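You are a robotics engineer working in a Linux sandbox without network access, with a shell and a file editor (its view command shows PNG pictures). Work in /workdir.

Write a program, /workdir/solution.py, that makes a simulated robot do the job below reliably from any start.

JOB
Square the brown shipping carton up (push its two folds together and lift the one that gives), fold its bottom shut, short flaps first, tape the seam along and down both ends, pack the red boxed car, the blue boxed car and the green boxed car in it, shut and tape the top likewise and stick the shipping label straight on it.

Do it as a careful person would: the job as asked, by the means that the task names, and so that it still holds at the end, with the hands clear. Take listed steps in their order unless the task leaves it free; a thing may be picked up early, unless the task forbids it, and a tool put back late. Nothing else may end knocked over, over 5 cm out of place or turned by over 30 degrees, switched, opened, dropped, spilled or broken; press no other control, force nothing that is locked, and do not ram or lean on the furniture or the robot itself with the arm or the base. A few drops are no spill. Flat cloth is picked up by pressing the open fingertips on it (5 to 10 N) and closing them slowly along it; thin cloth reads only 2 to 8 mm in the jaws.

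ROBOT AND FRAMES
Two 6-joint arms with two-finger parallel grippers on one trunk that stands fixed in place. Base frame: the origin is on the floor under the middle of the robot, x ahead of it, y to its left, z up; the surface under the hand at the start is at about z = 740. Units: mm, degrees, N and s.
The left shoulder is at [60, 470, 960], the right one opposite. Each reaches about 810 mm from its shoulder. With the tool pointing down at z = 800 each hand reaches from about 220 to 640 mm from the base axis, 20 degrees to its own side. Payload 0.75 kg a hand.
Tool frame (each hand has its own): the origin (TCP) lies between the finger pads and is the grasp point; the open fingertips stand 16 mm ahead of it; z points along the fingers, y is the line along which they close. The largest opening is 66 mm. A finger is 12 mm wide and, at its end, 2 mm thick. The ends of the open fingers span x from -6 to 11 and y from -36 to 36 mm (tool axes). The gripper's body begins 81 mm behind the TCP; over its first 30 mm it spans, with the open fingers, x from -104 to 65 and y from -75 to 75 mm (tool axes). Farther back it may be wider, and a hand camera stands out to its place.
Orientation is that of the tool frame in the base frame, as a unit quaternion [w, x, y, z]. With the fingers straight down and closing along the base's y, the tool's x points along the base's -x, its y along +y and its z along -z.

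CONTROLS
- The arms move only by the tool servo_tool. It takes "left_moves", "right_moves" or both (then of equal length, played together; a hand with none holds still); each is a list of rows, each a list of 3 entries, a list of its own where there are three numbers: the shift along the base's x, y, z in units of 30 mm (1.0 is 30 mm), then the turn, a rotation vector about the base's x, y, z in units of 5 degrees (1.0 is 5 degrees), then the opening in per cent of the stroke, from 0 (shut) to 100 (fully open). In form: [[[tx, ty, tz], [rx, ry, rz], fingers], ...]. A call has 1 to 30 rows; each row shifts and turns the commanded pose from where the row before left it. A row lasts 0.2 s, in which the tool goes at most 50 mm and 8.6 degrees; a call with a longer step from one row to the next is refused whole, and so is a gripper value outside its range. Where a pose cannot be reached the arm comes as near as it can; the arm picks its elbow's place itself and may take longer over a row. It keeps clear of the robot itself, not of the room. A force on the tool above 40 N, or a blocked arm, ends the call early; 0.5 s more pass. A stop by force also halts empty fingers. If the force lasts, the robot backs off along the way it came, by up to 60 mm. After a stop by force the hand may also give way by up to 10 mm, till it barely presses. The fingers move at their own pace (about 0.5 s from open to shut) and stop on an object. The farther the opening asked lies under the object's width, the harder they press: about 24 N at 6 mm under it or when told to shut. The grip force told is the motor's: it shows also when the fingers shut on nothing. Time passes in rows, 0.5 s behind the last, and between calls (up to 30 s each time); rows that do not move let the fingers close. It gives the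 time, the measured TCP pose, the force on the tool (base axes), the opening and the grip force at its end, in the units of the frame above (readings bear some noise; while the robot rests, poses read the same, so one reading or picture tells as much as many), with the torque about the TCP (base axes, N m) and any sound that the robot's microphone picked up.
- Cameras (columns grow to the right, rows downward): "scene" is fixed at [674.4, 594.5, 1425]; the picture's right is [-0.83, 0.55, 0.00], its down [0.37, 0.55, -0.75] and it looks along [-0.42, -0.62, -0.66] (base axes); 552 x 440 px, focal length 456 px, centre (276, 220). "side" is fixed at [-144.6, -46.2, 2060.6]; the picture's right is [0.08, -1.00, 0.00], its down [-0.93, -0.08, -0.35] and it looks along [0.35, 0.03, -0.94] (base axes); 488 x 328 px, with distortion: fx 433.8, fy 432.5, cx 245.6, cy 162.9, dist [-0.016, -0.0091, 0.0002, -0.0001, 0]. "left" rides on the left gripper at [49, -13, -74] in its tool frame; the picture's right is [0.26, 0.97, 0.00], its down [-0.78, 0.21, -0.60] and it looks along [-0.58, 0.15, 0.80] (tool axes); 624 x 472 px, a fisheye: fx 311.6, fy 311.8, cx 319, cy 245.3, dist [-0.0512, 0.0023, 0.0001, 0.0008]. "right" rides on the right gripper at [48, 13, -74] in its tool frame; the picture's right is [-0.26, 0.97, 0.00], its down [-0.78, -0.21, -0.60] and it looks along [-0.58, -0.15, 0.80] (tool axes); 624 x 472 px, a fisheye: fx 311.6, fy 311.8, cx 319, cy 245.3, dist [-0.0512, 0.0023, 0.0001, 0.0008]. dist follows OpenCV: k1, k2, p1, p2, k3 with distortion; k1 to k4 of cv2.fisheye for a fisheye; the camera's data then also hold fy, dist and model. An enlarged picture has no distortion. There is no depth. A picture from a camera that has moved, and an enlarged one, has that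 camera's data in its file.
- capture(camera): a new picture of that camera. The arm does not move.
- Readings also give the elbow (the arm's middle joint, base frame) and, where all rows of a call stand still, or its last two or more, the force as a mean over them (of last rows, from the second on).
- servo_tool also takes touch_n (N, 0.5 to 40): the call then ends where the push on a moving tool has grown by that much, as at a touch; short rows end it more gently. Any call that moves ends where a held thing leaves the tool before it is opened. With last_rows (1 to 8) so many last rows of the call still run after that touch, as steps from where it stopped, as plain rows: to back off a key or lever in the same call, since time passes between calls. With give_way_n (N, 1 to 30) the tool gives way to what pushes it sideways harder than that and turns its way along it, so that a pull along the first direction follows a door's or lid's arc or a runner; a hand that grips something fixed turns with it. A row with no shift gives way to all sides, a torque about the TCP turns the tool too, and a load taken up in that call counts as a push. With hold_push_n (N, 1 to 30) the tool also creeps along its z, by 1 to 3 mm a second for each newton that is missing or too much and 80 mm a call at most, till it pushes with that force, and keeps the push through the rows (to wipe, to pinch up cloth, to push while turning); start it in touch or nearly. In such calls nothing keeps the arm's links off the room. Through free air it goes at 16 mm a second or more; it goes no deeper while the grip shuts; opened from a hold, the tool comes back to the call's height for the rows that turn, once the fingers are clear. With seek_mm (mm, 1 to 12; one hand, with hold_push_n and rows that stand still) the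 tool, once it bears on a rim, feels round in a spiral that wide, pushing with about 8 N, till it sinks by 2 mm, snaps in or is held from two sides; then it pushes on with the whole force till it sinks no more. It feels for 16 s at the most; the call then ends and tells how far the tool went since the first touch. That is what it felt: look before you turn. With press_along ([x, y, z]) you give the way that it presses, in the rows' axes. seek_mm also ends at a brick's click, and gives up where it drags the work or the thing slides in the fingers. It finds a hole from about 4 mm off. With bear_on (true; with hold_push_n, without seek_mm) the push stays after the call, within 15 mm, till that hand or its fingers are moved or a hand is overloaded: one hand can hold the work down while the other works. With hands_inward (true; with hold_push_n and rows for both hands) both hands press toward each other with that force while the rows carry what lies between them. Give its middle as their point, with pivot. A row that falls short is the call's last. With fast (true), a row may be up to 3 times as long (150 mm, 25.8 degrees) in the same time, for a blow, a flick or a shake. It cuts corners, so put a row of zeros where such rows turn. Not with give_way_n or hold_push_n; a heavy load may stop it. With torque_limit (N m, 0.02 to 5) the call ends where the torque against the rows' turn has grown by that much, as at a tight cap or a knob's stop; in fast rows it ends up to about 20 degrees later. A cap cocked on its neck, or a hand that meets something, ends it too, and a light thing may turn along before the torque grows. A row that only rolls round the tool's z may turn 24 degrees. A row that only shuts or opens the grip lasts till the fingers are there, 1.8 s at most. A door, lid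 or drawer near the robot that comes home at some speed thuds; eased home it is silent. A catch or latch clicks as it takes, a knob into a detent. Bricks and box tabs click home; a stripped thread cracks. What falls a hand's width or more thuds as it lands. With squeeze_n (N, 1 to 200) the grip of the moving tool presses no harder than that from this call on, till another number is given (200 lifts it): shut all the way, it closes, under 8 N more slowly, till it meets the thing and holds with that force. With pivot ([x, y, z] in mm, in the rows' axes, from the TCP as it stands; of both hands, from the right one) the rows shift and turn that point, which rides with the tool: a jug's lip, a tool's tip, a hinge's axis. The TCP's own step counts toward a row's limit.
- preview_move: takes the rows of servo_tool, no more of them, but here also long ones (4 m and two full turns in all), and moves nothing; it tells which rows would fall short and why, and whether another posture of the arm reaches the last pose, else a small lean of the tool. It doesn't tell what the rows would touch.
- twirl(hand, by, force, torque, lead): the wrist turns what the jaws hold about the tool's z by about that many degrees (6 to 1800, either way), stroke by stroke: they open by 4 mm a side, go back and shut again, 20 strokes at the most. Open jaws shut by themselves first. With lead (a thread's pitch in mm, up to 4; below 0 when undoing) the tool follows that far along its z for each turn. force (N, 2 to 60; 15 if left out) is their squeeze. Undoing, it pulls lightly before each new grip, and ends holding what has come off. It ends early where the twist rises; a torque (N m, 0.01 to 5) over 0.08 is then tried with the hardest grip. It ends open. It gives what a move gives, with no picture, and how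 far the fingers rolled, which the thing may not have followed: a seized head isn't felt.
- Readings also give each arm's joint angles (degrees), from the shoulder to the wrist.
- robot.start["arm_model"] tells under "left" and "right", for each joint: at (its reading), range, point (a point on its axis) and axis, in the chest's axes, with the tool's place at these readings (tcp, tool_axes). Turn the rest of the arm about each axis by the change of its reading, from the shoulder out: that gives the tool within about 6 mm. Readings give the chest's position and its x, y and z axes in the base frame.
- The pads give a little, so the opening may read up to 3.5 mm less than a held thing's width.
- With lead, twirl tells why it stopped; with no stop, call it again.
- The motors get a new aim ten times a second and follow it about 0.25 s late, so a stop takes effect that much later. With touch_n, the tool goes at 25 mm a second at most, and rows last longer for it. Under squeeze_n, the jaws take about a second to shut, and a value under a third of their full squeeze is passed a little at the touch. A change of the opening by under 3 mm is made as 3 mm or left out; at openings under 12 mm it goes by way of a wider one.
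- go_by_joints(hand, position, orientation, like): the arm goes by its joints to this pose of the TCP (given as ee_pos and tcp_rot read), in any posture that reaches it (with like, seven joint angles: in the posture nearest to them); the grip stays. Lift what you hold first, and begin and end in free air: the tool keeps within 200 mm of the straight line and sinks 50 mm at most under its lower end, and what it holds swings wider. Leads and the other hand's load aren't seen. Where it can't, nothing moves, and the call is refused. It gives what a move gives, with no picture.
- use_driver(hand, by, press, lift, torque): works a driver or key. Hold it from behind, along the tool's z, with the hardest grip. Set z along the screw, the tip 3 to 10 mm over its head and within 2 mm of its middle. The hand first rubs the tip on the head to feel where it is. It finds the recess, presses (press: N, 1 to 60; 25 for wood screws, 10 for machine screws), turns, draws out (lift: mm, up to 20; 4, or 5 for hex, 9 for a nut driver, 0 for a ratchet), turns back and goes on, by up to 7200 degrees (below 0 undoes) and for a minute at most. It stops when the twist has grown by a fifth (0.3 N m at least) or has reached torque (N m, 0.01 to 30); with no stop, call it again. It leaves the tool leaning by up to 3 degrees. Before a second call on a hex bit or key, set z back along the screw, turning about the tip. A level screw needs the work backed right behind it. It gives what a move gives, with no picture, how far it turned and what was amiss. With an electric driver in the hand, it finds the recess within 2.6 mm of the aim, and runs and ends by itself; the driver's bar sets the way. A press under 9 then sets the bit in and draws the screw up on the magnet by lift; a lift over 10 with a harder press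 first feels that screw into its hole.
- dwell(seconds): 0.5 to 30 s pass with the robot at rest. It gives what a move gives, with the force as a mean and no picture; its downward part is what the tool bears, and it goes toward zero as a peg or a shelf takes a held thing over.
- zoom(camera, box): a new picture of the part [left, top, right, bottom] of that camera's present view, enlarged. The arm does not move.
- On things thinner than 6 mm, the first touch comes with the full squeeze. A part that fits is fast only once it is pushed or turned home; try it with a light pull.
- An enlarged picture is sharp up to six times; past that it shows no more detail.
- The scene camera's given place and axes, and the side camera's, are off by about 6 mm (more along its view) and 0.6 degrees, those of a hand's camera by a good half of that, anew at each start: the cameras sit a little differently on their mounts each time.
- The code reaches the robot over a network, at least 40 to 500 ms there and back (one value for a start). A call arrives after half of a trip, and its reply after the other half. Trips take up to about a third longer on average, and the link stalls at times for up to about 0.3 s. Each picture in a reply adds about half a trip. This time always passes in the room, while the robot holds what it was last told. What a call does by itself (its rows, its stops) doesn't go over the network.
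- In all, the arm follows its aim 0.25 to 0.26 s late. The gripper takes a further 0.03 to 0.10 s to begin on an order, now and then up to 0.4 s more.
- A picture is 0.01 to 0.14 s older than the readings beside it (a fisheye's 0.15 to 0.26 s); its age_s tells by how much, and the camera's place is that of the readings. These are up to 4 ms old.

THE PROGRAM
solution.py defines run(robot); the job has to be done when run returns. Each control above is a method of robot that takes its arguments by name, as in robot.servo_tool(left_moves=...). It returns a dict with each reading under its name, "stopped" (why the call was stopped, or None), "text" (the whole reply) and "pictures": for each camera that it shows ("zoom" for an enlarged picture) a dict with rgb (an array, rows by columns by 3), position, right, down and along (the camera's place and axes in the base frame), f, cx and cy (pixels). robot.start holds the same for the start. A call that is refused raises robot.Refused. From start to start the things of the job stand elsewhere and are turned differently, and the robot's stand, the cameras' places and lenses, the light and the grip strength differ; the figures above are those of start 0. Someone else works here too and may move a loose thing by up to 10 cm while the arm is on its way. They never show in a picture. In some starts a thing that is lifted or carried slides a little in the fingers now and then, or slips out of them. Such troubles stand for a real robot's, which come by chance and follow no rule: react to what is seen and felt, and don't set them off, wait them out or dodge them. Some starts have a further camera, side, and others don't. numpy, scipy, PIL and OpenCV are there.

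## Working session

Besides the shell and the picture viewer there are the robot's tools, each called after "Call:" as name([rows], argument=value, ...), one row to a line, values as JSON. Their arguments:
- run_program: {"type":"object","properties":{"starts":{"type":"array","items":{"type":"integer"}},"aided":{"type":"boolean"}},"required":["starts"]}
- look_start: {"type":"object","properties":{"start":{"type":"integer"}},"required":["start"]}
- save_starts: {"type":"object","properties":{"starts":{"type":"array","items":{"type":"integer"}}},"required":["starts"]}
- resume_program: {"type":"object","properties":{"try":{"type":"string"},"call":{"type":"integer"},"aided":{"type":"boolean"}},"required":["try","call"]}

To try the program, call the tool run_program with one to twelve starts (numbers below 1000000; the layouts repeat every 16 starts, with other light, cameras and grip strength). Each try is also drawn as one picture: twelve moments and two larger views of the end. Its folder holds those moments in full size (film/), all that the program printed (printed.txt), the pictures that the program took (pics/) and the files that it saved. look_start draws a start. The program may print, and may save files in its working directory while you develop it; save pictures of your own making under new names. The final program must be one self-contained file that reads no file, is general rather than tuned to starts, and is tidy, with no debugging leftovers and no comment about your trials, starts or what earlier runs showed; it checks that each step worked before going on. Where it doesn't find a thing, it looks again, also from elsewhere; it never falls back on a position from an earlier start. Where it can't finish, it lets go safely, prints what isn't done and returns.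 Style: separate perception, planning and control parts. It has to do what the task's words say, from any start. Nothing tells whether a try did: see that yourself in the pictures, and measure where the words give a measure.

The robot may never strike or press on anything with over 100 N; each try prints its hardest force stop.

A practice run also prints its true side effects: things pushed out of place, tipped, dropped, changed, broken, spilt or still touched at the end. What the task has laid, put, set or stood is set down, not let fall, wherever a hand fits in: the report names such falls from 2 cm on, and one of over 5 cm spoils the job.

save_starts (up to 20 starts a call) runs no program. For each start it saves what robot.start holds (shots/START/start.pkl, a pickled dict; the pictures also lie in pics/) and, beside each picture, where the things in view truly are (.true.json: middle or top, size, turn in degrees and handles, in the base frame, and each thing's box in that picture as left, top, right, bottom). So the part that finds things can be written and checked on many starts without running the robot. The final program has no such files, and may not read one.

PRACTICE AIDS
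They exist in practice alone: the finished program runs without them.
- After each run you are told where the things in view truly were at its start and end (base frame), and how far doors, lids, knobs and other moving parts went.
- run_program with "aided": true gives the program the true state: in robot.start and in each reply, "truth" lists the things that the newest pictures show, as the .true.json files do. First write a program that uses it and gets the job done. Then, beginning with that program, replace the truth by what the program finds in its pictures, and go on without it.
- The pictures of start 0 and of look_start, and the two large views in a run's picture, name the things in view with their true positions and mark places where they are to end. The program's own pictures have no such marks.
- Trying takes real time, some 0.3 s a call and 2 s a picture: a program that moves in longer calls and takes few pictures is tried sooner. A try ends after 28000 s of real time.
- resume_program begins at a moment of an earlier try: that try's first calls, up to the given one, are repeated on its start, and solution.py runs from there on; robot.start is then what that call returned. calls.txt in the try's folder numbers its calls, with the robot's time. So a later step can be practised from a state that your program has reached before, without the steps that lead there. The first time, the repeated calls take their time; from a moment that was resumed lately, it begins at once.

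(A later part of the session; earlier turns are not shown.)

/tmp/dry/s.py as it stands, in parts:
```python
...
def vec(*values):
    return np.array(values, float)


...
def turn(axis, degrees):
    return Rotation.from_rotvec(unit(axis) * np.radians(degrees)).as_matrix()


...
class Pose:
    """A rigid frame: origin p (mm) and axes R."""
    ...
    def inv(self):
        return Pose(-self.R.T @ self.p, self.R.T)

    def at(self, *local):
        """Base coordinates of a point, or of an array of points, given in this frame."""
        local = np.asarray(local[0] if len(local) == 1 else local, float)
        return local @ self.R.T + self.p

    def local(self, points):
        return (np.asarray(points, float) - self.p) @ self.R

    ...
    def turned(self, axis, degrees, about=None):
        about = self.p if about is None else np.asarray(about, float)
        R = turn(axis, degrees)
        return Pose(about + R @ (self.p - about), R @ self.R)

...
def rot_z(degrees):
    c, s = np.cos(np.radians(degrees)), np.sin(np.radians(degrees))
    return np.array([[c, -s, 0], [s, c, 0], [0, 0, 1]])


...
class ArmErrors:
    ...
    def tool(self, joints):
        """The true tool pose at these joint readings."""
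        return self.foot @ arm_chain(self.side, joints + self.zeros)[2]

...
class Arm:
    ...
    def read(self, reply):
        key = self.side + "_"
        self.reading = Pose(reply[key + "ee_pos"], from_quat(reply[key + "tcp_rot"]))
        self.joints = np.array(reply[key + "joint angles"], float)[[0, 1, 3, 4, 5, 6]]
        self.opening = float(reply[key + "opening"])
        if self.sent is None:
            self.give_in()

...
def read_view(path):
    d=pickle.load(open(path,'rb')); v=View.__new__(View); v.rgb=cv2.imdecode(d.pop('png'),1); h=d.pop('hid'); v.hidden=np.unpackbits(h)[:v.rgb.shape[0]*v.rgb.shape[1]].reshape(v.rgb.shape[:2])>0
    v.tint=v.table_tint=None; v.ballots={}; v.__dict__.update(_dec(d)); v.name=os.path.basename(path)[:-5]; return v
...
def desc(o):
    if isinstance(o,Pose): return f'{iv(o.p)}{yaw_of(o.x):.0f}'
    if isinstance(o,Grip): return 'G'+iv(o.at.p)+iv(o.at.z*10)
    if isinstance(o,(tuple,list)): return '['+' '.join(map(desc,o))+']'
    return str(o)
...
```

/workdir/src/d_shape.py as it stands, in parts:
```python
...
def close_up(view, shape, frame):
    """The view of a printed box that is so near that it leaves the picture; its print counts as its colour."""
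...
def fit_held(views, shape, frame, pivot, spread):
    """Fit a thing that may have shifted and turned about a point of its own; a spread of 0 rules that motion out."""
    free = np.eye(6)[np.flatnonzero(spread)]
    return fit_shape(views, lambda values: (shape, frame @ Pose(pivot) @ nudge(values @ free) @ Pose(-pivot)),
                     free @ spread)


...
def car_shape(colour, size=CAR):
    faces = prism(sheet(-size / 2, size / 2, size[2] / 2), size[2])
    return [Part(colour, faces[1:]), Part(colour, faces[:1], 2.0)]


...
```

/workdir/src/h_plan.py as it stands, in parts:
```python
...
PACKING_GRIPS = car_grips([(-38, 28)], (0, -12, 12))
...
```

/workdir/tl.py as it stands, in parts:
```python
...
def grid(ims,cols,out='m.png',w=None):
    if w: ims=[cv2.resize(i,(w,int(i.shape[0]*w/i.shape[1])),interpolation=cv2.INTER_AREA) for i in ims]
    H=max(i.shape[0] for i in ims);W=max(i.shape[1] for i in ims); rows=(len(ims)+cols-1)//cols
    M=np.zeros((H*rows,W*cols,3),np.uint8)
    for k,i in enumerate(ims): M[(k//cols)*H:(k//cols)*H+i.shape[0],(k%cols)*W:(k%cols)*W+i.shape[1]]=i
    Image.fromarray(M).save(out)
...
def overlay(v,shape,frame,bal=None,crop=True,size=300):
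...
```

```bash
cd /workdir && ls runs/132_start126 | head -30; ls runs/132_start126/pics | tail -8; sed -n '494,513p' runs/132_start126/calls.txt | cut -c1-200; cat src/dev.py | head -190
```

```text
calls.txt
film
film.png
log.txt
pics
printed.txt
solution.py
stage1.pkl
stage2.pkl
stage2_114.pkl
stage2_145.pkl
stage2_168.pkl
stage2_196.pkl
stage3.pkl
stage4.pkl
stage5.pkl
stage6.pkl
stage7.pkl
stage8.pkl
stage9.pkl
v0003scene.view
v0004side.view
v0006left.view
v0008left.view
v0010left.view
v0012left.view
v0014left.view
v0017left.view
v0019left.view
v0021left.view
529_left.json
529_left.png
542_left.json
542_left.png
547_left.json
547_left.png
555_left.json
555_left.png
494 1209.8 s servo_tool
495 1210.1 s capture
496 1211.8 s servo_tool
497 1213.1 s servo_tool
498 1215.3 s servo_tool
499 1216.6 s servo_tool
500 1218.5 s servo_tool
501 1221.3 s servo_tool
502 1221.7 s capture
503 1223.4 s servo_tool
504 1225.6 s servo_tool
505 1227.3 s servo_tool
506 1228.5 s servo_tool
507 1229.8 s servo_tool
508 1231.1 s servo_tool
509 1234.8 s servo_tool
510 1236.0 s servo_tool
511 1238.2 s servo_tool
512 1239.7 s servo_tool

# ---------------------------------------------------------------- dev helpers
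import pickle, time, sys, os, traceback
from PIL import Image
np.set_printoptions(precision=1, suppress=True, linewidth=220)
_log=None
def log(*a):
    global _log
    if _log is None: _log=open('log.txt','w')
    print(*a,file=_log,flush=True)
def short(n): return n.replace('brown shipping ','').replace('carton ','')
def iv(v): return '('+','.join(str(int(round(x))) for x in v)+')'
class Spy:
    def __init__(s,robot): s._r=robot; s.start=robot.start; s.Refused=robot.Refused; s.n=0; s.truth={}; s.fresh={}; s.clock=0; s.take(robot.start)
    def take(s,r):
        if 'truth' in r and r.get('pictures'): s.fresh={short(t['name']):t for t in r['truth']}; s.truth.update(s.fresh)
        s.clock=r.get('clock',s.clock); s.force={k:r.get(k+'_finger_force',0) for k in SIDES}
    def __getattr__(s,k):
        f=getattr(s._r,k)
        def g(**kw):
            r=f(**kw); s.n+=1; s.take(r)
            for q in SIDES:
                F=r.get(q+'_ft_force')
                if F is not None and k=='servo_tool' and np.linalg.norm(F)>33: log('    peak',s.n,q,iv(F),[x.name for x in traceback.extract_stack() if x.name in dir(Job)][-1:])
            snd=[l for l in r['text'].split('\n') if l and not l.startswith(('stops so far','left_','right_','clock','chest','left joints allow','right joints allow','stopped'))] if k!='capture' else []
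            if r.get('stopped') or snd: log('    !',s.n,k,r.get('stopped') or '',str(snd)[:200])
            return r
        return g
def _enc(v):
    if isinstance(v,Pose): return ('POSE',v.p,v.R)
    if isinstance(v,Box): return ('BOX',v.frame.p,v.frame.R,v.half*2)
    if isinstance(v,ArmErrors): return ('ERR',v.side,v.values)
    if isinstance(v,Grip): return ('GRIP',*map(_enc,v))
    if isinstance(v,Carton): return ('CARTON',_enc(v.rim),v.depth,v.flaps,v.skew)
    if isinstance(v,dict): return {k:_enc(x) for k,x in v.items()}
    if isinstance(v,list): return [_enc(x) for x in v]
    return v
def _dec(v):
    if isinstance(v,tuple) and v and isinstance(v[0],str):
        if v[0]=='POSE': return Pose(*v[1:])
        if v[0]=='BOX': return Box(Pose(*v[1:3]),v[3])
        if v[0]=='ERR': return ArmErrors(*v[1:])
        if v[0]=='GRIP': return Grip(*map(_dec,v[1:]))
        if v[0]=='CARTON': return Carton(_dec(v[1]),*v[2:])
    if isinstance(v,dict): return {k:_dec(x) for k,x in v.items()}
    if isinstance(v,list): return [_dec(x) for x in v]
    return v
def dump_view(v,name,**extra):
    d=_enc({k:x for k,x in v.__dict__.items() if k in('pose','f','c','fisheye','dist','size','camera','joints','mount','table_tint')}); d['png']=cv2.imencode('.png',v.rgb)[1]; d['hid']=np.packbits(v.hidden); d['extra']=_enc(extra)
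    pickle.dump(d,open(name+'.view','wb'))
def read_view(path):
    d=pickle.load(open(path,'rb')); v=View.__new__(View); v.rgb=cv2.imdecode(d.pop('png'),1); h=d.pop('hid'); v.hidden=np.unpackbits(h)[:v.rgb.shape[0]*v.rgb.shape[1]].reshape(v.rgb.shape[:2])>0
    v.tint=v.table_tint=None; v.ballots={}; v.__dict__.update(_dec(d)); v.name=os.path.basename(path)[:-5]; return v
def tpose(t): return Pose(t['centre'],rot_z(t['yaw']))
def tgun(t):
    c,h=vec(*t['centre']),vec(*t['handles'][0]); R=rot_z(t['yaw']); return Pose((c+h)/2-R@vec(-47,8.5,29),R)
def tight(rig,side,pose,without=()):
    room=rig.room(side,without); out=[]
    for q in rig.arms[side].errors.solutions(pose):
        g=room.gaps(q); n=room.names+['arm']; out.append(f"{iv(q)} m{joint_margin(q):.0f} "+' '.join(f'{n[k]}:{g[k]:.0f}' for k in np.argsort(g)[:3]))
    log('tight',side,' | '.join(out))
def wrapf(owner,name,after=None,before=None):
    f=owner[name] if isinstance(owner,dict) else getattr(owner,name)
    def g(*a,**k):
        c=before and before(*a,**k); r=f(*a,**k); after and after(r,*a,**k); return r
    owner.__setitem__(name,g) if isinstance(owner,dict) else setattr(owner,name,g)
SHOT=[0]; CAMS=['scene']; HALF=230
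def shoot(rig,p,half=None):
    for cam in CAMS:
        pic=rig.robot.capture(camera=cam)['pictures'][cam]; v=View(pic); im=v.rgb
        if cam not in SIDES:
            c=v.pixels(vec(*p)); h=(half or HALF)*v.f[0]/np.linalg.norm(vec(*p)-v.pose.p)
            b=[int(max(0,c[0]-h)),int(max(0,c[1]-h)),int(min(v.size[0],c[0]+h)),int(min(v.size[1],c[1]+h))]; im=cv2.resize(im[b[1]:b[3],b[0]:b[2]],None,fx=2,fy=2,interpolation=cv2.INTER_CUBIC)
        Image.fromarray(im).save(f'f{SHOT[0]:02d}{cam}.png')
    SHOT[0]+=1
def angle(rig):
    rig.robot.capture(camera='scene'); T=rig.robot.fresh
    return '[t%.0f a%.0f f%s]'%(rig.robot.clock,next((T[k]['now'] if k!='back wall' else 180-T[k]['now'] for k in('left wall','right wall','back wall') if k in T),-1),T.get('back bottom flap',{}).get('now'))
def probe(rig):
    rig.robot.capture(camera='scene'); T=rig.robot.fresh; c=lambda k:J.gauge.at(vec(*T[k]['centre']))
    ax=[];off=[]; mid=(rig.left.tip+rig.right.tip)/2; hy=rig.left.pose.y
    for w in ('front','back','left','right'):
        P={k:c(n) for k,n in ((-1,w+' bottom flap'),(0,w+' wall'),(1,w+' top flap')) if n in T}; ks=sorted(P); d=90 if w in('front','back') else 86.2
        if len(ks)>1: a=unit(P[ks[-1]]-P[ks[0]]); ax.append(a); off.append([(r.tip-P[ks[0]])@a+ks[0]*d for r in (rig.left,rig.right)])
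    if not ax: return '[?]'
    a=unit(np.mean(ax,0)); lw=next((T[k]['now'] if k!='back wall' else 180-T[k]['now'] for k in('left wall','right wall','back wall') if k in T),-1)
    return '[t%.0f a%.0f y%.0f,%.0f tip%.0f tw%.0f]'%(rig.robot.clock,lw,*np.mean(off,0),np.degrees(np.arcsin(-a[2])),np.degrees(np.arccos(min(1,abs(a@hy)))))
J=None; DRY=False
Room.names=property(lambda r:list(r.boxes))
def instrument():
    G=globals()
    def init(s,*a):
        Exception.__init__(s,*a); st=traceback.extract_stack()[:-1]; log('  TROUBLE',J.rig.robot.n,*a,'@',' '.join(f'{f.name}:{f.lineno}' for f in st[-6:] if f.name not in('g','dev_run')))
    Trouble.__init__=init
    def looked(v,rig,cam):
        v.name=f'v{rig.robot.n:04d}{cam}'; w=J.watch
        dump_view(v,v.name,truth=rig.robot.fresh,carton=w.carton,places=w.places,arms={s:a.pose for s,a in rig.arms.items()},held=J.held)
    DRY or wrapf(Rig,'look',looked)
    perform=Rig.perform
    def perf(rig,steps,lag=30.):
        out=[]
        try:
            for s in steps:
                try: perform(rig,[s],lag)
                finally:
                    out.append('/'.join(iv(rig.arms[k].lag()) for k in s.hands))
                    if G.get('PROBE') and G['PROBE'](sys._getframe(1).f_code.co_name,len(steps)): out[-1]+=probe(rig)
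                    if G.get('FILM') and G['FILM'](sys._getframe(1).f_code.co_name,len(steps)): shoot(rig,np.mean([rig.arms[k].tip for k in s.hands],axis=0))
        finally: DRY or log('   do',sys._getframe(1).f_code.co_name,sys._getframe(1).f_lineno,f'#{rig.robot.n}',' '.join(out))
    Rig.perform=perf
    wrapf(Rig,'grip',lambda r,rig,side,o: log('   grip',side,o,r,'%.1fN'%rig.robot.force[side]))
    def chosen(r,options,rate,*a,**k):
        if any(f.name=='choose' for f in traceback.extract_stack()) or G.get('INNER'): return
        who=sys._getframe(2).f_code.co_name
        if who in('best_pinch','best_drag','best_grip','best_home','best_standing') and r[1]>8: return
        log('  chose',who,desc(r[0]),'%.0f'%r[1])
        if r[1]<5:
            G['INNER']=1
            for o in ([r[0]] if r[0] is not None else [o for o,c in sorted(options,key=lambda p:p[1])[:2]]):
                v=[]
                for x in rate(o):
                    v.append('%.0f'%x)
                    if x<-99: break
                log('  rated',who,desc(o),' '.join(v))
            G['INNER']=0
    wrapf(G,'choose',chosen)
    def explain(rig,steps,grips,without=('carton',),pace=1):
        for side,grip in grips.items():
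            hand=rig.arms[side].hand(grip); P=track(steps,side); q,sc=rig.best_posture(side,P,without,hand)
            if q is not None and sc<5:
                room=rig.room(side,without,hand,True); P=[a.toward(b,x) for a,b in zip(P,P[1:]+P[-1:]) for x in (0,.25,.5,.75)]; w=[]
                for i,q in enumerate(room.follow(P,q) or []): g=room.gaps(q)[:-1]; w.append(min((g.min(),room.names[g.argmin()]),(2*joint_margin(q),'joint'),(q[2]-20,'elbow'),(2*abs(q[4])-10,'wrist'))+(i/4,iv(q)))
                log('  tight',[f.name for f in traceback.extract_stack() if f.name in dir(Job) and f.name not in('at_carton','achieve','attempt')][-1],side,'%.0f'%sc,'%.0f %s step%.1f %s'%min(w) if w else '')
    wrapf(Rig,'begin',before=explain)
    if DRY: return
    def mid(r,w):
        if sys._getframe(2).f_code.co_name=='square_up': J.rig.dwell(0.5); log('  CK call',J.rig.robot.n); pickle.dump((J.rig.robot.n,state(J)),open(f'stage2_{J.rig.robot.n}.pkl','wb'))
    wrapf(Watch,'see_carton',mid)
    nm=lambda views:','.join(getattr(v,'name','?')[1:6] for v in views[:5])
    def shadow(stuff,frame):
        T=J.rig.robot.fresh; k={'red':'red boxed car','blue':'blue boxed car','green':'green boxed car','tape':'red tape gun','dark':'shipping label','paper':'shipping label'}.get(stuff)
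        if k not in T or 'centre' not in T[k]: return ''
        t=J.gauge@(tgun(T[k]) if stuff=='tape' else tpose(T[k])); return f"err{iv(frame.p-t.p)} {wrap(yaw_of(frame.x)-yaw_of(t.x),180):.0f} tilt{T[k].get('tilt')}"
    def fitted(r,views,shape,frame,*a):
        who=sys._getframe(2).f_code.co_name
        if who!='fit_carton': log('  fit',who,shape[0].stuff,nm(views),desc(r.frame),'d',np.round(r.values,1),'a%.2f'%r.agreement,shadow(shape[0].stuff,r.frame))
    wrapf(G,'fit_on_table',fitted); wrapf(G,'fit_held',fitted)
    def cfit(r,views,e):
        T=J.rig.robot.truth; s=' '.join(''.join(w[0] for w in k.split())+'=%g'%t['now'] for k,t in sorted(T.items()) if 'now' in t and abs(t['now'])>0.9 and k not in ('back wall','right wall'))
        if 'inside' in T: t=J.gauge@Pose(T['inside']['top'],rot_z(T['inside']['yaw'])); s+=f" err{iv((r[0].rim.p-t.p)[:2])} {wrap(yaw_of(r[0].rim.x)-yaw_of(t.x),180):.0f}"
        log('  carton',nm(views),desc(r[0].rim),'d',iv(r[0].rim.p-e.rim.p),iv(r[0].flaps),'skew%.0f a%.2f'%(r[0].skew,r[1]),'|',s)
    wrapf(G,'fit_carton',cfit); wrapf(G,'fit_tube',cfit)
    wrapf(G,'mean_vote',lambda r,views,stuff,pts: log('  vote',sys._getframe(2).f_code.co_name,stuff,nm(views),'%.2f'%r))
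    wrapf(Job,'run_tape',lambda r,*a: log('  heard',r))
    wrapf(G,'calibrate_arms',lambda r,shots,*a: len(shots)>7 and log('  calib',len(shots),iv(r[2]),desc(r[0])))
    wrapf(G,'spot',lambda r,views,shape,*a: log('  spot',shape[0].stuff,desc(r)))
def desc(o):
    if isinstance(o,Pose): return f'{iv(o.p)}{yaw_of(o.x):.0f}'
    if isinstance(o,Grip): return 'G'+iv(o.at.p)+iv(o.at.z*10)
    if isinstance(o,(tuple,list)): return '['+' '.join(map(desc,o))+']'
    return str(o)
def state(job):
    w=job.watch; r=job.rig
    return _enc(dict(arms={k:a.__dict__ for k,a in r.arms.items()},things=r.things,tints=r.table_tints,truth=r.robot.truth,watch={k:v for k,v in w.__dict__.items() if k not in('rig','views')},job={k:v for k,v in job.__dict__.items() if k not in('rig','watch')}))
def dev_run(robot,first=0,last=99,ck=None,after=None):
    global J
    robot=Spy(robot); instrument()
    if ck:
        import glob; C=[pickle.load(open(f,'rb')) for c in ck.split(',') for f in glob.glob(f'/workdir/runs/{c}*/stage{first}.pkl')+glob.glob(f'/workdir/runs/{c}*/stage{first}_*.pkl')]
        n,d=min(C,key=lambda c:sum(np.abs(c[1]['arms'][s]['reading'][1]-robot.start[s+'_ee_pos']).sum() for s in SIDES)); d=_dec(d); robot.start=dict(robot.start,pictures={}); robot.n=n
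    job=J=Job(robot); job.gauge=Pose()
    if ck:
        for s,a in d['arms'].items(): job.rig.arms[s].__dict__.update(a)
        job.rig.things=d['things']; job.rig.table_tints=d['tints']; robot.truth={**d['truth'],**robot.truth}; job.watch.__dict__.update(d['watch']); job.__dict__.update(d['job']); job.rig.note(robot.start)
        if job.watch.carton is None: job.watch.know(lying_tube(job.watch.flat,FLAT_ANGLE))
        if first>2: job.watch.square=True
    for k,(name,stage) in list(enumerate(job.stages()))[first:last+1]:
        log('STAGE',k,name,'call',robot.n,'clock',robot.clock,'cpu %.0f'%time.process_time())
        try: stage()
        except (Trouble,robot.Refused) as e: log('GAVE UP',repr(e)); return job
        if k==0 and 'carton' in robot.truth and not DRY:
            c=robot.truth['carton']; fl=lowest_wall(job.watch.carton); job.gauge=fl@Pose(c['centre'][:2]+[740],rot_z(c['yaw'])).inv(); log('  gauge',iv(fl.p-c['centre']),'%.1f'%yaw_of(job.gauge.x))
        job.rig.dwell(0.5); pickle.dump((robot.n,state(job)),open(f'stage{k+1}.pkl','wb'))
    log('END call',robot.n,'clock',robot.clock,'cpu %.0f'%time.process_time()); after and after(job)
    return job
```

```bash
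cd /workdir && sed -n 372,422p src/h_plan.py; grep -n "^CAR\|^TABLE\|^FLOOR\|BERTHS" src/*.py; grep -n -A22 "^def fit_held" src/*.py; grep -n -A14 "^def car_shape\|^def car_boxes\|^def close_up" src/*.py
```

```text
    return {(far, near): abs(favoured - far) / 3 + (near - 27) / 2.5
            for far in (115, 108, 100) for near in (27, 32, 37)}


Stroke = namedtuple("Stroke", "before_far onto_far up_far off_far onto_top along_top "
                              "to_edge onto_near down_near off_near tear_off")


def tape_stroke(far, near, push=0.0):
    """The parts of one strip, with the gun's slope at the two end walls and the push on them."""
    return Stroke(
        before_far=[(136, -10, far - 4, 0, 0), (128, -46, far, 0, 0)],
        onto_far=[(ON_WALL, -46, far, 0, 0), (ON_WALL, -33, far, push, 1)],
        up_far=[(ON_WALL, -28, far, push, 1), (ON_WALL, -10, far, push, 1)],
        off_far=[(ON_WALL, -5, far, 2.5, 1), (ON_WALL, -3, far - 8, 1, 1)],
        onto_top=[(117, 10, 94, 1, 2), (111, 18, 88, 1, 2), (93, 18, 84, 1.5, 1),
                  (93, ON_TOP, 82, 1.5, -9), (45, ON_TOP, 78, 1.5, -10), (45, ON_TOP, 78, 0.5, -10)],
        along_top=[(-10, ON_TOP, 63, 1.2, -10), (-58, ON_TOP, 52, 1, -10)],
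        to_edge=[(-85, ON_TOP, 50, 1, -9), (-100, ON_TOP, 48, 1, -5), (-113, 13, 40, 1, -2), (-123, 4, near + 3, 1, -2),
                 (-124, -6, near, 1, -2)],
        onto_near=[(-ON_WALL, -6, near, 0, -1), (-ON_WALL, 0, near, -push - 1, -1)],
        down_near=[(-ON_WALL, -30, near, -push - 1, -2), (-ON_WALL, -47, near, -push - 1, -2)],
        off_near=[(-121, -38, near + 4, 0, 0)],
        tear_off=[(-150, -15, 45, 0, 0), (-160, 25, 62, 0, 0), (-166, 62, 68, 0, 0)])


def roller_sunk(gun, lag, rim):
    """How far the roller lies below its aim, where the gun has swung in the pads till it lags so at an end wall."""
    way = np.cross(gun.z, gun.at(ROLLER) - gun.at(PINCH))
    return lag[2] - way[2] * (lag @ rim.x) / (way @ rim.x)


def over_both_flaps(rim, height, along=-55.0, across=0.0, lean=18.0):
    """The left hand, fingertips spread across the seam."""
    return reaching(rim.at(along, across, height), axes_zx(turn(rim.y, -lean) @ -EZ, -rim.x))


def behind_the_gun(rim, height):
    """The left hand, shut, on the far flap beside the tape."""
    return reaching(rim.at(28, 35, height), axes_zx(turn(rim.R @ heading(210), 22) @ -EZ, -rim.y))


# ---------------------------------------------------------------- planning: packing
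#
# A car's frame lies in the middle of its box, x along it. The hand takes it by one end and leans over the other,
# which keeps the hand's body between the flaps.

FLOOR = TABLE + 7.6
BERTHS = ((61.0, 31.0), (-61.0, -31.0), (0.0, 0.0))


src/c_perc.py:5:TABLE = 740.0
src/d_shape.py:167:CAR = vec(122, 52, 43)
src/h_plan.py:419:FLOOR = TABLE + 7.6
src/h_plan.py:420:BERTHS = ((61.0, 31.0), (-61.0, -31.0), (0.0, 0.0))
src/h_plan.py:460:    along, roll = BERTHS[number]
src/m_look.py:6:CARS = {f"{colour} car": colour for colour in ("red", "blue", "green")}
src/d_shape.py:123:def fit_held(views, shape, frame, pivot, spread):
src/d_shape.py-124-    """Fit a thing that may have shifted and turned about a point of its own; a spread of 0 rules that motion out."""
src/d_shape.py-125-    free = np.eye(6)[np.flatnonzero(spread)]
src/d_shape.py-126-    return fit_shape(views, lambda values: (shape, frame @ Pose(pivot) @ nudge(values @ free) @ Pose(-pivot)),
src/d_shape.py-127-                     free @ spread)
src/d_shape.py-128-
src/d_shape.py-129-
src/d_shape.py-130-def spot(views, shape, height, yaws, near=None, taken=()):
src/d_shape.py-131-    """Rough frame of a shape whose origin is at this height: on the table or near a point, but not at taken ones."""
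src/d_shape.py-132-    cell = 5.0
src/d_shape.py-133-    xs, ys = np.arange(0, 950, cell), np.arange(-700, 700, cell)
src/d_shape.py-134-    reach = int(max(np.hypot(*part.rings.T[:2]).max() for part in shape) / cell) + 6
src/d_shape.py-135-    plans = []
src/d_shape.py-136-    for part in shape:
src/d_shape.py-137-        votes, told = np.zeros((2, len(xs), len(ys)), np.float32)
src/d_shape.py-138-        level = Pose((0, 0, height + (part.rings[..., 2].min() + part.rings[..., 2].max()) / 2))
src/d_shape.py-139-        for view in views:
src/d_shape.py-140-            plan, seen = plan_view(view, ballot(view, part.stuff), level, xs, ys)
src/d_shape.py-141-            votes += plan * seen
src/d_shape.py-142-            told += np.abs(plan) * seen
src/d_shape.py-143-        plans.append(votes / (told + 0.3))
src/d_shape.py-144-    X, Y = np.meshgrid(xs, ys, indexing="ij")
src/d_shape.py-145-    allowed = (X > 150) & (np.abs(Y) < 560) if near is None else np.hypot(X - near[0], Y - near[1]) < 160
src/d_shape.py:75:def close_up(view, shape, frame):
src/d_shape.py-76-    """The view of a printed box that is so near that it leaves the picture; its print counts as its colour."""
src/d_shape.py-77-    stuff, view = shape[0].stuff, copy(view)
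src/d_shape.py-78-    canvas, window = painted(view, shape, frame)
src/d_shape.py-79-    patches, _ = ndimage.label(ndimage.binary_opening(ballot(view, stuff) > 0.9, iterations=4))
src/d_shape.py-80-    own = np.uint8(np.isin(patches, patches[window][canvas > 0]) & (patches > 0))
src/d_shape.py-81-    if own.any():
src/d_shape.py-82-        cv2.fillConvexPoly(own, cv2.convexHull(cv2.findNonZero(own)), 1)
src/d_shape.py-83-    view.ballots = {stuff: np.float32(np.where(own, ~view.hidden, -np.abs(ballot(view, stuff))))}
src/d_shape.py-84-    return view
src/d_shape.py-85-
src/d_shape.py-86-
src/d_shape.py-87-def mean_vote(views, stuff, points):
src/d_shape.py-88-    """From 1 where all points show a stuff to -1 where none does; 0 where they aren't seen."""
src/d_shape.py-89-    shown = [view.pixels(points) for view in views]
--
src/d_shape.py:182:def car_shape(colour, size=CAR):
src/d_shape.py-183-    faces = prism(sheet(-size / 2, size / 2, size[2] / 2), size[2])
src/d_shape.py-184-    return [Part(colour, faces[1:]), Part(colour, faces[:1], 2.0)]
src/d_shape.py-185-
src/d_shape.py-186-
src/d_shape.py-187-def find_leaflet(views):
src/d_shape.py-188-    frames = [Pose((x, y, TABLE), rot_z(yaw)) for x in range(520, 880, 45) for y in range(-240, 241, 60)
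src/d_shape.py-189-              for yaw in (-115, -90, -65)]
src/d_shape.py-190-    frames.sort(key=lambda frame: -support(views, LEAFLET, frame))
src/d_shape.py-191-    return max((fit_on_table(views, LEAFLET, frame, (30, 30, 12)) for frame in frames[:5]),
src/d_shape.py-192-               key=lambda fit: fit.agreement)
src/d_shape.py-193-
src/d_shape.py-194-
src/d_shape.py-195-# ---------------------------------------------------------------- perception: the standing carton
src/d_shape.py-196-#
--
src/h_plan.py:82:def car_boxes(car):
src/h_plan.py-83-    return {"box": Box(car, CAR)}
src/h_plan.py-84-
src/h_plan.py-85-
src/h_plan.py-86-def gun_boxes(gun):
src/h_plan.py-87-    return {"handle": Box.between(gun, (-157, -11, 0), (-20, 11, 45)),
src/h_plan.py-88-            "roll": Box.between(gun, (-20, -30, 0), (88, 79, 58)),
src/h_plan.py-89-            "nose": Box.between(gun, (80, -50, 0), (152, 15, 58))}
src/h_plan.py-90-
src/h_plan.py-91-
src/h_plan.py-92-def feeder_boxes(label):
src/h_plan.py-93-    return {"body": Box.between(label, (-60, -36, -75), (60, 84, 0)),
src/h_plan.py-94-            "label": Box.between(label, (-38, -57, -2), (38, -36, 0))}
src/h_plan.py-95-
src/h_plan.py-96-
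```

```bash
cd /workdir && sed -n 1,135p src/h_plan.py; sed -n 95,128p src/d_shape.py; sed -n 430,500p src/p_job.py
```

```text
# ---------------------------------------------------------------- planning: steps and obstacles

# A step: where each hand goes, the force with which it then pushes, and the speed.
Step = namedtuple("Step", "hands pushes speed", defaults=[None, 40.0])
# A grip: the tool before a thing, at it, and once the pads have set the thing square to them; all in the thing's frame.
Grip = namedtuple("Grip", "before at level")
CAMERA_EDGE, TIP_MIDDLE, BACK_EDGE = vec(9, 0, 17), vec(3.2, 0, 17), vec(-2.5, 0, 17)
SLACK = {side: np.zeros(3) for side in SIDES}


def reaching(point, R, nose=TIP_MIDDLE):
    """The tool pose with these axes that has its nose at a point."""
    return Pose(point - R @ nose, R)


def track(steps, side):
    return [step.hands[side] for step in steps if side in step.hands]


def one_hand(side, poses, push=None, speed=60.0):
    return [Step({side: pose}, None if push is None else {side: push}, speed) for pose in poses]


def taking_steps(side, place, grip):
    """Up to a thing, round it and up with it."""
    return one_hand(side, [place @ grip.before, place @ grip.at, (place @ grip.level).shifted(0, 0, 100)])


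def setting_steps(side, place, grip):
    pose = place @ grip.level
    return one_hand(side, [pose.shifted(0, 0, 100), pose], speed=40)


def choose(options, rate, enough=20.0):
    """Of (option, cost) pairs, the option whose least rating, less its cost, is greatest; and that rating."""
    def worth(rating):
        return min(rating, 2 * rating - 6)

    best, most = (None, -np.inf), -80.0
    for option, cost in sorted(options, key=lambda pair: pair[1]):
        least, ratings = enough, iter(rate(option))
        while worth(least) - cost > most:
            rating = next(ratings, None)
            if rating is None:
                best, most = (option, least), worth(least) - cost
            else:
                least = min(least, rating)
    return best


def stations(xs, ys, yaws, height, usual=None):
    """Level frames to choose from, with a cost for straying from the usual one, or from the first."""
    frames = [Pose((x, y, TABLE + height), rot_z(yaw)) for x in xs for y in ys for yaw in yaws]
    return [(frame, vec(*frame.gap(usual or frames[0])) @ (1 / 25, 1 / 6)) for frame in frames]


def between(start, goal, count):
    return [start.toward(goal, share) for share in np.linspace(0, 1, count)]


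def facing(carton, direction):
    """The same carton, with the seam counted from the end that suits a direction."""
    if carton.rim.x @ direction >= 0:
        return carton
    return carton._replace(rim=carton.rim @ Pose(R=rot_z(180)), flaps=np.roll(carton.flaps, 2))


def with_flaps(carton, long, angle):
    return carton._replace(flaps=np.where(np.arange(4) % 2 == long, angle, carton.flaps))


def carton_box(carton):
    """A block round the carton and its flaps."""
    angles = np.radians(carton.flaps)
    corner = sheared(vec(*HALF_WALLS, 0), abs(carton.skew))
    out = 74 * np.maximum(-np.sin(angles), 0) + np.tile(corner[:2] + 1.5, 2)
    return Box.between(carton.rim, (-out[2], -out[3], -carton.depth), (out[0], out[1], 3 + 71 * np.cos(angles).max()))


def car_boxes(car):
    return {"box": Box(car, CAR)}


def gun_boxes(gun):
    return {"handle": Box.between(gun, (-157, -11, 0), (-20, 11, 45)),
            "roll": Box.between(gun, (-20, -30, 0), (88, 79, 58)),
            "nose": Box.between(gun, (80, -50, 0), (152, 15, 58))}


def feeder_boxes(label):
    return {"body": Box.between(label, (-60, -36, -75), (60, 84, 0)),
            "label": Box.between(label, (-38, -57, -2), (38, -36, 0))}


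def leaflet_boxes(leaflet):
    board = leaflet.turned(leaflet.x, -np.degrees(np.arctan2(*LEAFLET_TOP[1:])))
    return {"board": Box.between(board, (-215, -5, -40), (215, 110, 300)),
            "foot": Box.between(leaflet, (-215, 10, 0), (215, 200, 30))}


def pressing_along(path):
    """The hands come down, press, drag what lies under them along a path, and lift."""
    ways = {side: path[-1][side].at(TIP_MIDDLE) - pose.at(TIP_MIDDLE) for side, pose in path[0].items()}
    slack, pressing = ({side: force * EZ for side in ways} for force in (0, -5))
    dragging = {side: 4 * way / max(np.linalg.norm(way), 15) - 5 * EZ for side, way in ways.items()}
    above = [{side: pose.shifted(0, 0, 45) for side, pose in hands.items()} for hands in (path[0], path[-1])]
    return [Step(above[0], slack), Step(path[0], slack), Step(path[0], pressing),
            *[Step(hands, dragging) for hands in path],
            Step(path[-1], pressing), Step(path[-1], slack), Step(above[1])]


def dragging_steps(start, goal, spot, lean):
    """Both hands press on a level face, at a spot and opposite it, and drag the face's frame to a goal."""
    return pressing_along([facing_hands(frame.at(-spot), frame.at(spot), lean, BACK_EDGE)
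                           for frame in between(start, goal, 4)])


# ---------------------------------------------------------------- planning: squaring

ON_FOLD, FOLD_LEAN, FINGER_WIDTH, OFF_MIDDLE = -15.0, 16.0, 11.5, 40.0
FLAT_TO_MIDDLE = Pose((SHORT / 2, 0, 9))
FLAT_SPOTS = [vec(120, 0, 0), vec(90, 0, 0), vec(105, -40, 0), vec(105, 40, 0)]
# The walls' angle, the force along the diagonal, and the left hand's lean.
GIVING = [(8, 15, 19), (16, 14.5, 22), (25, 12, 22), (35, 8, 22)]
OPENING = [(45, 6, 22), (60, 4.6, 25), (73, 3.9, 28), (85, 3.4, 31), (66, 1.8, 27), (46, 0, 22)]
# How far folded card springs back (degrees), and the moment at which the four folds yield (N mm).
SPRINGBACK, YIELDING = 44.0, 400.0
RAISINGS = [((side, dip, slant), dip / 4 + slant / 10) for side in SIDES for dip in (35, 45, 55) for slant in (10, 25)]


def facing_hands(left, right, lean, nose=CAMERA_EDGE):
    """Both hands at two points, leaning away from each other."""
    across = unit((right - left) * vec(1, 1, 0))
    return [view for view in views if unit(view.pose.p - point) @ outward > 0.3]


def fit_shape(views, model, spread):
    """The values, near zero, for which the shape and frame that model gives suit the pictures best."""
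    spread = np.asarray(spread, float)

    def cost(x):
        return 3 * x @ x - support(views, *model(x * spread))

    x = np.zeros(len(spread))
    for step in (1.0, -0.4, 0.15):
        simplex = x + step * np.eye(len(x) + 1, len(x), -1)
        x = minimize(cost, x, method="Nelder-Mead", options=dict(
            initial_simplex=simplex, xatol=abs(step) / 12, fatol=np.inf, maxfev=70 * len(x))).x
    shape, frame = model(x * spread)
    return Fit(frame, x * spread, agreement(views, shape, frame))


def slid(frame, values):
    """A frame shifted on the table and turned about its upright."""
    return Pose(frame.p + vec(values[0], values[1], 0), rot_z(values[2]) @ frame.R)


def fit_on_table(views, shape, frame, spread=(10, 10, 6)):
    return fit_shape(views, lambda values: (shape, slid(frame, values)), spread)


def fit_held(views, shape, frame, pivot, spread):
    """Fit a thing that may have shifted and turned about a point of its own; a spread of 0 rules that motion out."""
    free = np.eye(6)[np.flatnonzero(spread)]
    return fit_shape(views, lambda values: (shape, frame @ Pose(pivot) @ nudge(values @ free) @ Pose(-pivot)),
                     free @ spread)

        self.achieve(fold, lambda carton: min(carton.flaps[1::2]) > 35, "a long flap stays up")

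    # ------------------------------------------------------------ taping

    def return_gun(self):
        if self.gun_stand:
            self.gun_stand = None
            self.attempt(self.lay_gun_down)
        self.rig.park(*SIDES)

    def lay_gun_down(self):
        """Lay the gun on its stand if it has one, else where it belongs."""
        if not len(self.rig.right.burden):
            self.take_gun()
        self.set_down("gun", self.gun_stand or self.best_home(self.watch.carton)[0] or self.gun_home, GUN_OPENING)
        self.gun_left_at = None if self.gun_stand else self.watch.places["gun"]

    def best_home(self, carton):
        """The place, close to where the gun lay at first, at which it is easiest to set down beside the carton."""
        boxes = {**self.rig.room("right", ("table", "gun")).boxes, "carton": carton_box(carton)}
        places = [(self.gun_home.shifted(shift * heading(way)).turned(EZ, swing), shift / 4 + abs(swing) / 3)
                  for shift, way in [(0, 0), *product((15, 30), range(0, 360, 60))] for swing in (0, -9, 9, -18, 18)]
        return choose(places, lambda place: [
            self.ease_at_gun(setting_steps("right", place, self.grips["gun"]), boxes),
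            2 * self.gun_room(boxes).block_gaps(placed(place, GUN_BALLS)).min()])

    def gun_room(self, boxes):
        return Room("right", self.rig.right.errors, hand_balls("right", GUN_OPENING), boxes)

    def ease_at_gun(self, steps, boxes):
        """The room that the hand has among these blocks, as it takes or lays the gun."""
        return self.gun_room(boxes).best_posture(track(steps, "right"), self.rig.right.posture)[1]

    def tape(self):
        """Lay strips, each with a fresh grip, till one is both heard and seen to be whole."""
        for push, slope in ((10, 115), (12, 108), (12, 115)):
            self.attempt(self.take_gun)
            try:
                heard = self.run_tape(push, slope)
            except Trouble:
                heard = False
                self.rig.back_off("right", by=100)
                self.get_clear()
            self.attempt(self.lay_gun_down)
            self.watch.see_carton()
            seen = min(self.watch.carton.flaps[1::2]) > 65 and self.watch.taped()
            if heard and seen:
                return
        if not (heard or seen):
            raise Trouble("the tape does not hold")

    def hold_gun(self, held):
        self.held = held
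        self.rig.right.hold(placed(held, GUN_BALLS), (0.25, held.at(10, 10, 25)), held.at(ROLLER))

    def take_gun(self):
        self.reach_for("gun", GUN_GRIPS, GUN_OPENING)
        if self.gun_left_at and not within(self.watch.places["gun"], self.gun_left_at, 25, 15):
            self.gun_home = self.watch.places["gun"]
        self.gun_left_at = None
        if not 17 < self.rig.grip("right", 0) < 36:
            raise Trouble("the gun's handle is not between the fingers")
        self.hold_gun(HANGING_GUN)
        self.lift("gun")
        if not 17 < self.rig.right.opening < 27:
            self.set_down("gun", self.watch.places["gun"], GUN_OPENING)
            raise Trouble("the gun sits askew between the fingers")

    def best_slopes(self, rim, held, favoured=115):
        hand = np.concatenate([hand_balls("right", 22), placed(held, GUN_BALLS)])
```

```bash
cd /workdir && cat tl.py | head -60; cat off.py; cat x.sh; cat t14.py | head -30; sed -n 1,110p src/a_geom.py
```

```text
import sys,glob,os,json
exec(''.join(open(f).read() for f in sorted(glob.glob('/workdir/src/[a-z]_*.py')))+open('/workdir/src/dev.py').read())
def rectify(v, frame, xr, yr, scale=2):
    xs=np.arange(xr[0],xr[1],1/scale); ys=np.arange(yr[1],yr[0],-1/scale)
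    X,Y=np.meshgrid(xs,ys); P=frame.at(np.stack([X,Y,0*X],-1))
    px=v.pixels(P).astype(np.float32)
    return cv2.remap(v.rgb,px[...,0],px[...,1],cv2.INTER_CUBIC)
def grid(ims,cols,out='m.png',w=None):
    if w: ims=[cv2.resize(i,(w,int(i.shape[0]*w/i.shape[1])),interpolation=cv2.INTER_AREA) for i in ims]
    H=max(i.shape[0] for i in ims);W=max(i.shape[1] for i in ims); rows=(len(ims)+cols-1)//cols
    M=np.zeros((H*rows,W*cols,3),np.uint8)
    for k,i in enumerate(ims): M[(k//cols)*H:(k//cols)*H+i.shape[0],(k%cols)*W:(k%cols)*W+i.shape[1]]=i
    Image.fromarray(M).save(out)
def ruled(v,F,xr,yr,scale,step=10,gamma=1):
    im=rectify(v,F,xr,yr,scale); im=(255*(im/255)**gamma).astype(np.uint8); o=im.copy()
    for x in range(int(np.ceil(xr[0]/step))*step,xr[1],step):
        X=int((x-xr[0])*scale); cv2.line(o,(X,0),(X,9999),(255,0,0) if x==0 else (0,255,255),1)
    for y in range(int(np.ceil(yr[0]/step))*step,yr[1],step):
        Y=int((yr[1]-y)*scale); cv2.line(o,(0,Y),(9999,Y),(255,0,0) if y==0 else (0,255,255),1)
    im=cv2.addWeighted(im,.75,o,.25,0)
    for x in range(int(np.ceil(xr[0]/step/2))*step*2,xr[1],step*2): cv2.putText(im,str(x),(int((x-xr[0])*scale),10),0,.35,(255,255,0))
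    for y in range(int(np.ceil(yr[0]/step/2))*step*2,yr[1],step*2): cv2.putText(im,str(y),(0,int((yr[1]-y)*scale)),0,.35,(255,255,0))
    return im
def last(): return sorted(glob.glob('/workdir/runs/*'))[-1]+'/'
def layout(d):
    L=pickle.load(open(d+'/layout.pkl','rb')); L['C']=_dec(L['C']); L['V']={os.path.basename(f)[:-5]:read_view(f) for f in sorted(glob.glob(d+'/*.view'))}
    W={}
    for n,v in L['V'].items():
        if v.table_tint is None: v.table_tint=W[v.camera]=W[v.camera] if v.camera in W else table_tint(v)
    return L
def tpose(t): return Pose(t['centre'],rot_z(t['yaw']))
def tgun(t):
    c,h=vec(*t['centre']),vec(*t['handles'][0]); R=rot_z(t['yaw']); return Pose((c+h)/2-R@vec(-47,8.5,29),R)

def overlay(v,shape,frame,bal=None,crop=True,size=300):
    im=v.rgb.copy() if bal is None else cv2.cvtColor((127+127*ballot(v,bal)).astype(np.uint8),cv2.COLOR_GRAY2RGB); K=3
    im=cv2.resize(im,None,fx=K,fy=K,interpolation=cv2.INTER_CUBIC); A=[]
    for part in shape:
        for px in v.pixels(frame.at(part.rings)): cv2.polylines(im,[np.int32((px+.5)*K)],True,(255,0,255),1,cv2.LINE_AA); A.append(px)
    if crop:
        A=np.concatenate(A).clip(0,v.size); c=(A.min(0)+A.max(0))/2; h=max(np.ptp(A,axis=0).max()/2+15,30)
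        im=cv2.getRectSubPix(im,(int(2*h*K),)*2,tuple(map(float,c*K))); im=cv2.resize(im,(size,size),interpolation=cv2.INTER_AREA)
    return im
exec(open('/workdir/tl.py').read())
def load(path):
    n,d=pickle.load(open(glob.glob('/workdir/runs/'+path)[0],'rb')); d=_dec(d)
    job=Job.__new__(Job); job.__dict__.update(d['job']); rig=job.rig=Rig.__new__(Rig); rig.arms={s:Arm(s) for s in SIDES}; rig.left,rig.right=rig.arms['left'],rig.arms['right']
    for s,a in d['arms'].items(): rig.arms[s].__dict__.update(a)
    rig.things=d['things']; w=job.watch=Watch.__new__(Watch); w.rig=rig; w.__dict__.update(d['watch'])
    return job
#!/bin/bash
# x.sh first last [ck] [python line] : build solution.py for a dev run
if [ -n "$3" ]; then ck=",ck='$3'"; fi
printf "%s\ndef run(robot): dev_run(robot,$1,$2$ck)\n" "$4" > /tmp/extra.py; ./mk.sh /tmp/extra.py
exec(open('/workdir/off.py').read())
job=load('126_start96/stage7.pkl'); rig=job.rig; w=job.watch
w.know(w.carton._replace(rim=Pose((405,10,848),rot_z(-115))))
name='red car'
def pull(here):
    def rate(way):
        yield 8 + rig.clearance([Box(frame, CAR) for frame in between(here, way[0], 4)[1:]], (name,))
        yield from rig.ease(pulling_steps(here, *way), PULLING_HAND, (name,))
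        yield job.best_grip(name, way[0], SHIFTING_GRIPS, STROKE)[1]
    ways = [((here.shifted(mm * heading(bearing)), *pull), mm / 25 + cost) for mm in (60, 100, 140) for bearing in range(0, 360, 30) for pull, cost in PULLS]
    way,r=choose(ways, rate, 12)
    return desc(way),round(r),[round(x) for x in rate(way)] if way else ''
for x,y,a in [(215,251,96),(228,251,98),(207,251,90),(215,150,96),(215,370,80),(240,150,0),(240,400,30),(230,330,140)]:
    t=time.time(); here=Pose((x,y,761),rot_z(a)); w.note(name,here)
    print(x,y,a,'pack %.0f shift %.0f'%(job.best_grip(name,here,PACKING_GRIPS,STROKE)[1],job.best_grip(name,here,SHIFTING_GRIPS,STROKE)[1]),pull(here),'%.0fs'%(time.time()-t),flush=True)
from collections import namedtuple
from copy import copy
from functools import partial
from itertools import product

import numpy as np
import cv2
from scipy.spatial.transform import Rotation
from scipy.optimize import least_squares, minimize
from scipy.spatial.distance import cdist
from scipy import ndimage

# ---------------------------------------------------------------- geometry

EX, EY, EZ = np.eye(3)


def vec(*values):
    return np.array(values, float)


def lattice(*axes):
    return np.array(list(product(*axes)), float)


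def unit(v):
    v = np.asarray(v, float)
    return v / np.linalg.norm(v)


def turn(axis, degrees):
    return Rotation.from_rotvec(unit(axis) * np.radians(degrees)).as_matrix()


def from_rotvec(degrees):
    return Rotation.from_rotvec(np.radians(degrees)).as_matrix()


def to_rotvec(R):
    return np.degrees(Rotation.from_matrix(R).as_rotvec())


def from_quat(q):
    return Rotation.from_quat([q[1], q[2], q[3], q[0]]).as_matrix()


def to_quat(R):
    x, y, z, w = Rotation.from_matrix(R).as_quat()
    return [float(w), float(x), float(y), float(z)]


def wrap(degrees, period=360.0):
    return (degrees + period / 2) % period - period / 2


def heading(degrees):
    a = np.radians(degrees)
    return vec(np.cos(a), np.sin(a), 0.0)


def yaw_of(v):
    return float(np.degrees(np.arctan2(v[1], v[0])))


def axes_zy(z, y):
    """Tool axes with the fingers along z, closing as nearly as possible along y."""
    z = unit(z)
    x = unit(np.cross(y, z))
    return np.column_stack([x, np.cross(z, x), z])


def axes_zx(z, x):
    """Tool axes with the fingers along z and the camera side as nearly as possible along x."""
    return axes_zy(z, np.cross(z, x))


class Pose:
    """A rigid frame: origin p (mm) and axes R."""

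    def __init__(self, p=(0, 0, 0), R=None):
        self.p = np.array(p, float)
        self.R = np.eye(3) if R is None else np.array(R, float)

    def __matmul__(self, other):
        return Pose(self.p + self.R @ other.p, self.R @ other.R)

    def inv(self):
        return Pose(-self.R.T @ self.p, self.R.T)

    def at(self, *local):
        """Base coordinates of a point, or of an array of points, given in this frame."""
        local = np.asarray(local[0] if len(local) == 1 else local, float)
        return local @ self.R.T + self.p

    def local(self, points):
        return (np.asarray(points, float) - self.p) @ self.R

    def shifted(self, *by):
        return Pose(self.p + np.asarray(by[0] if len(by) == 1 else by, float), self.R)

    def advanced(self, mm):
        return self.shifted(self.z * mm)

    def turned(self, axis, degrees, about=None):
        about = self.p if about is None else np.asarray(about, float)
        R = turn(axis, degrees)
        return Pose(about + R @ (self.p - about), R @ self.R)

    def toward(self, other, share):
        return Pose(self.p + share * (other.p - self.p),
```

```bash
cd /workdir && cat > t15.py <<'E'
exec(open('/workdir/tl.py').read())
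v=read_view('runs/132_start126/v0502left.view'); tool=v.extra['arms']['left']; print(desc(tool),tool.z,tool.x); print(v.extra['truth'].get('green boxed car'))
g=[g for g,c in PACKING_GRIPS if np.allclose(g.at.p,(-33,0,19),atol=1)][0]; held=g.level.inv(); print(held.x,held.p)
inward = held @ Pose(R=rot_z(0 if held.x[0] > 0 else 180)); shape=car_shape('green'); ims=[]
for sw in (0,40,80):
    guess=Pose(R=turn(held.y,sw))@inward
    guess=inward.turned(held.y,sw,about=vec(0,0,6))
    cu=close_up(v,shape,tool@guess)
    f=fit_held([cu],shape,tool@guess,guess.local(vec(0,0,6)),(4,1.5,3,0,12,0)); print(sw,f.values,f.agreement,desc(f.frame),f.frame.x, (f.frame.inv()@tool).p)
    ims.append(overlay(v,shape,f.frame,crop=False)[::3,::3])
grid(ims,3,w=500)
E
python3 t15.py
```

```text
(564,160,878)79 [-0.1 -0.5 -0.9] [ 0.2  0.9 -0.5]
{'name': 'green boxed car', 'centre': [563.0, 154.0, 803.0], 'size': [122.0, 52.0, 43.0], 'yaw': -104.0, 'tilt': 86, 'foot_top_z': [740.0, 865.0]}
[ 0.9  0.  -0.5] [37.9  0.   1.4]
0 [ -7.   -1.8 -22.9  77.8] 0.47645292 (563,145,811)79 [ 0.   0.2 -1. ] [-61.2   1.8  29.2]
40 [ 10.1  -1.8 -20.8  38.8] 0.5215489 (563,146,812)79 [ 0.   0.2 -1. ] [-61.2   1.8  27.4]
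80 [23.3 -1.5 -7.8  0.3] 0.5501941 (563,147,810)79 [ 0.   0.2 -1. ] [-63.8   1.5  25. ]
```

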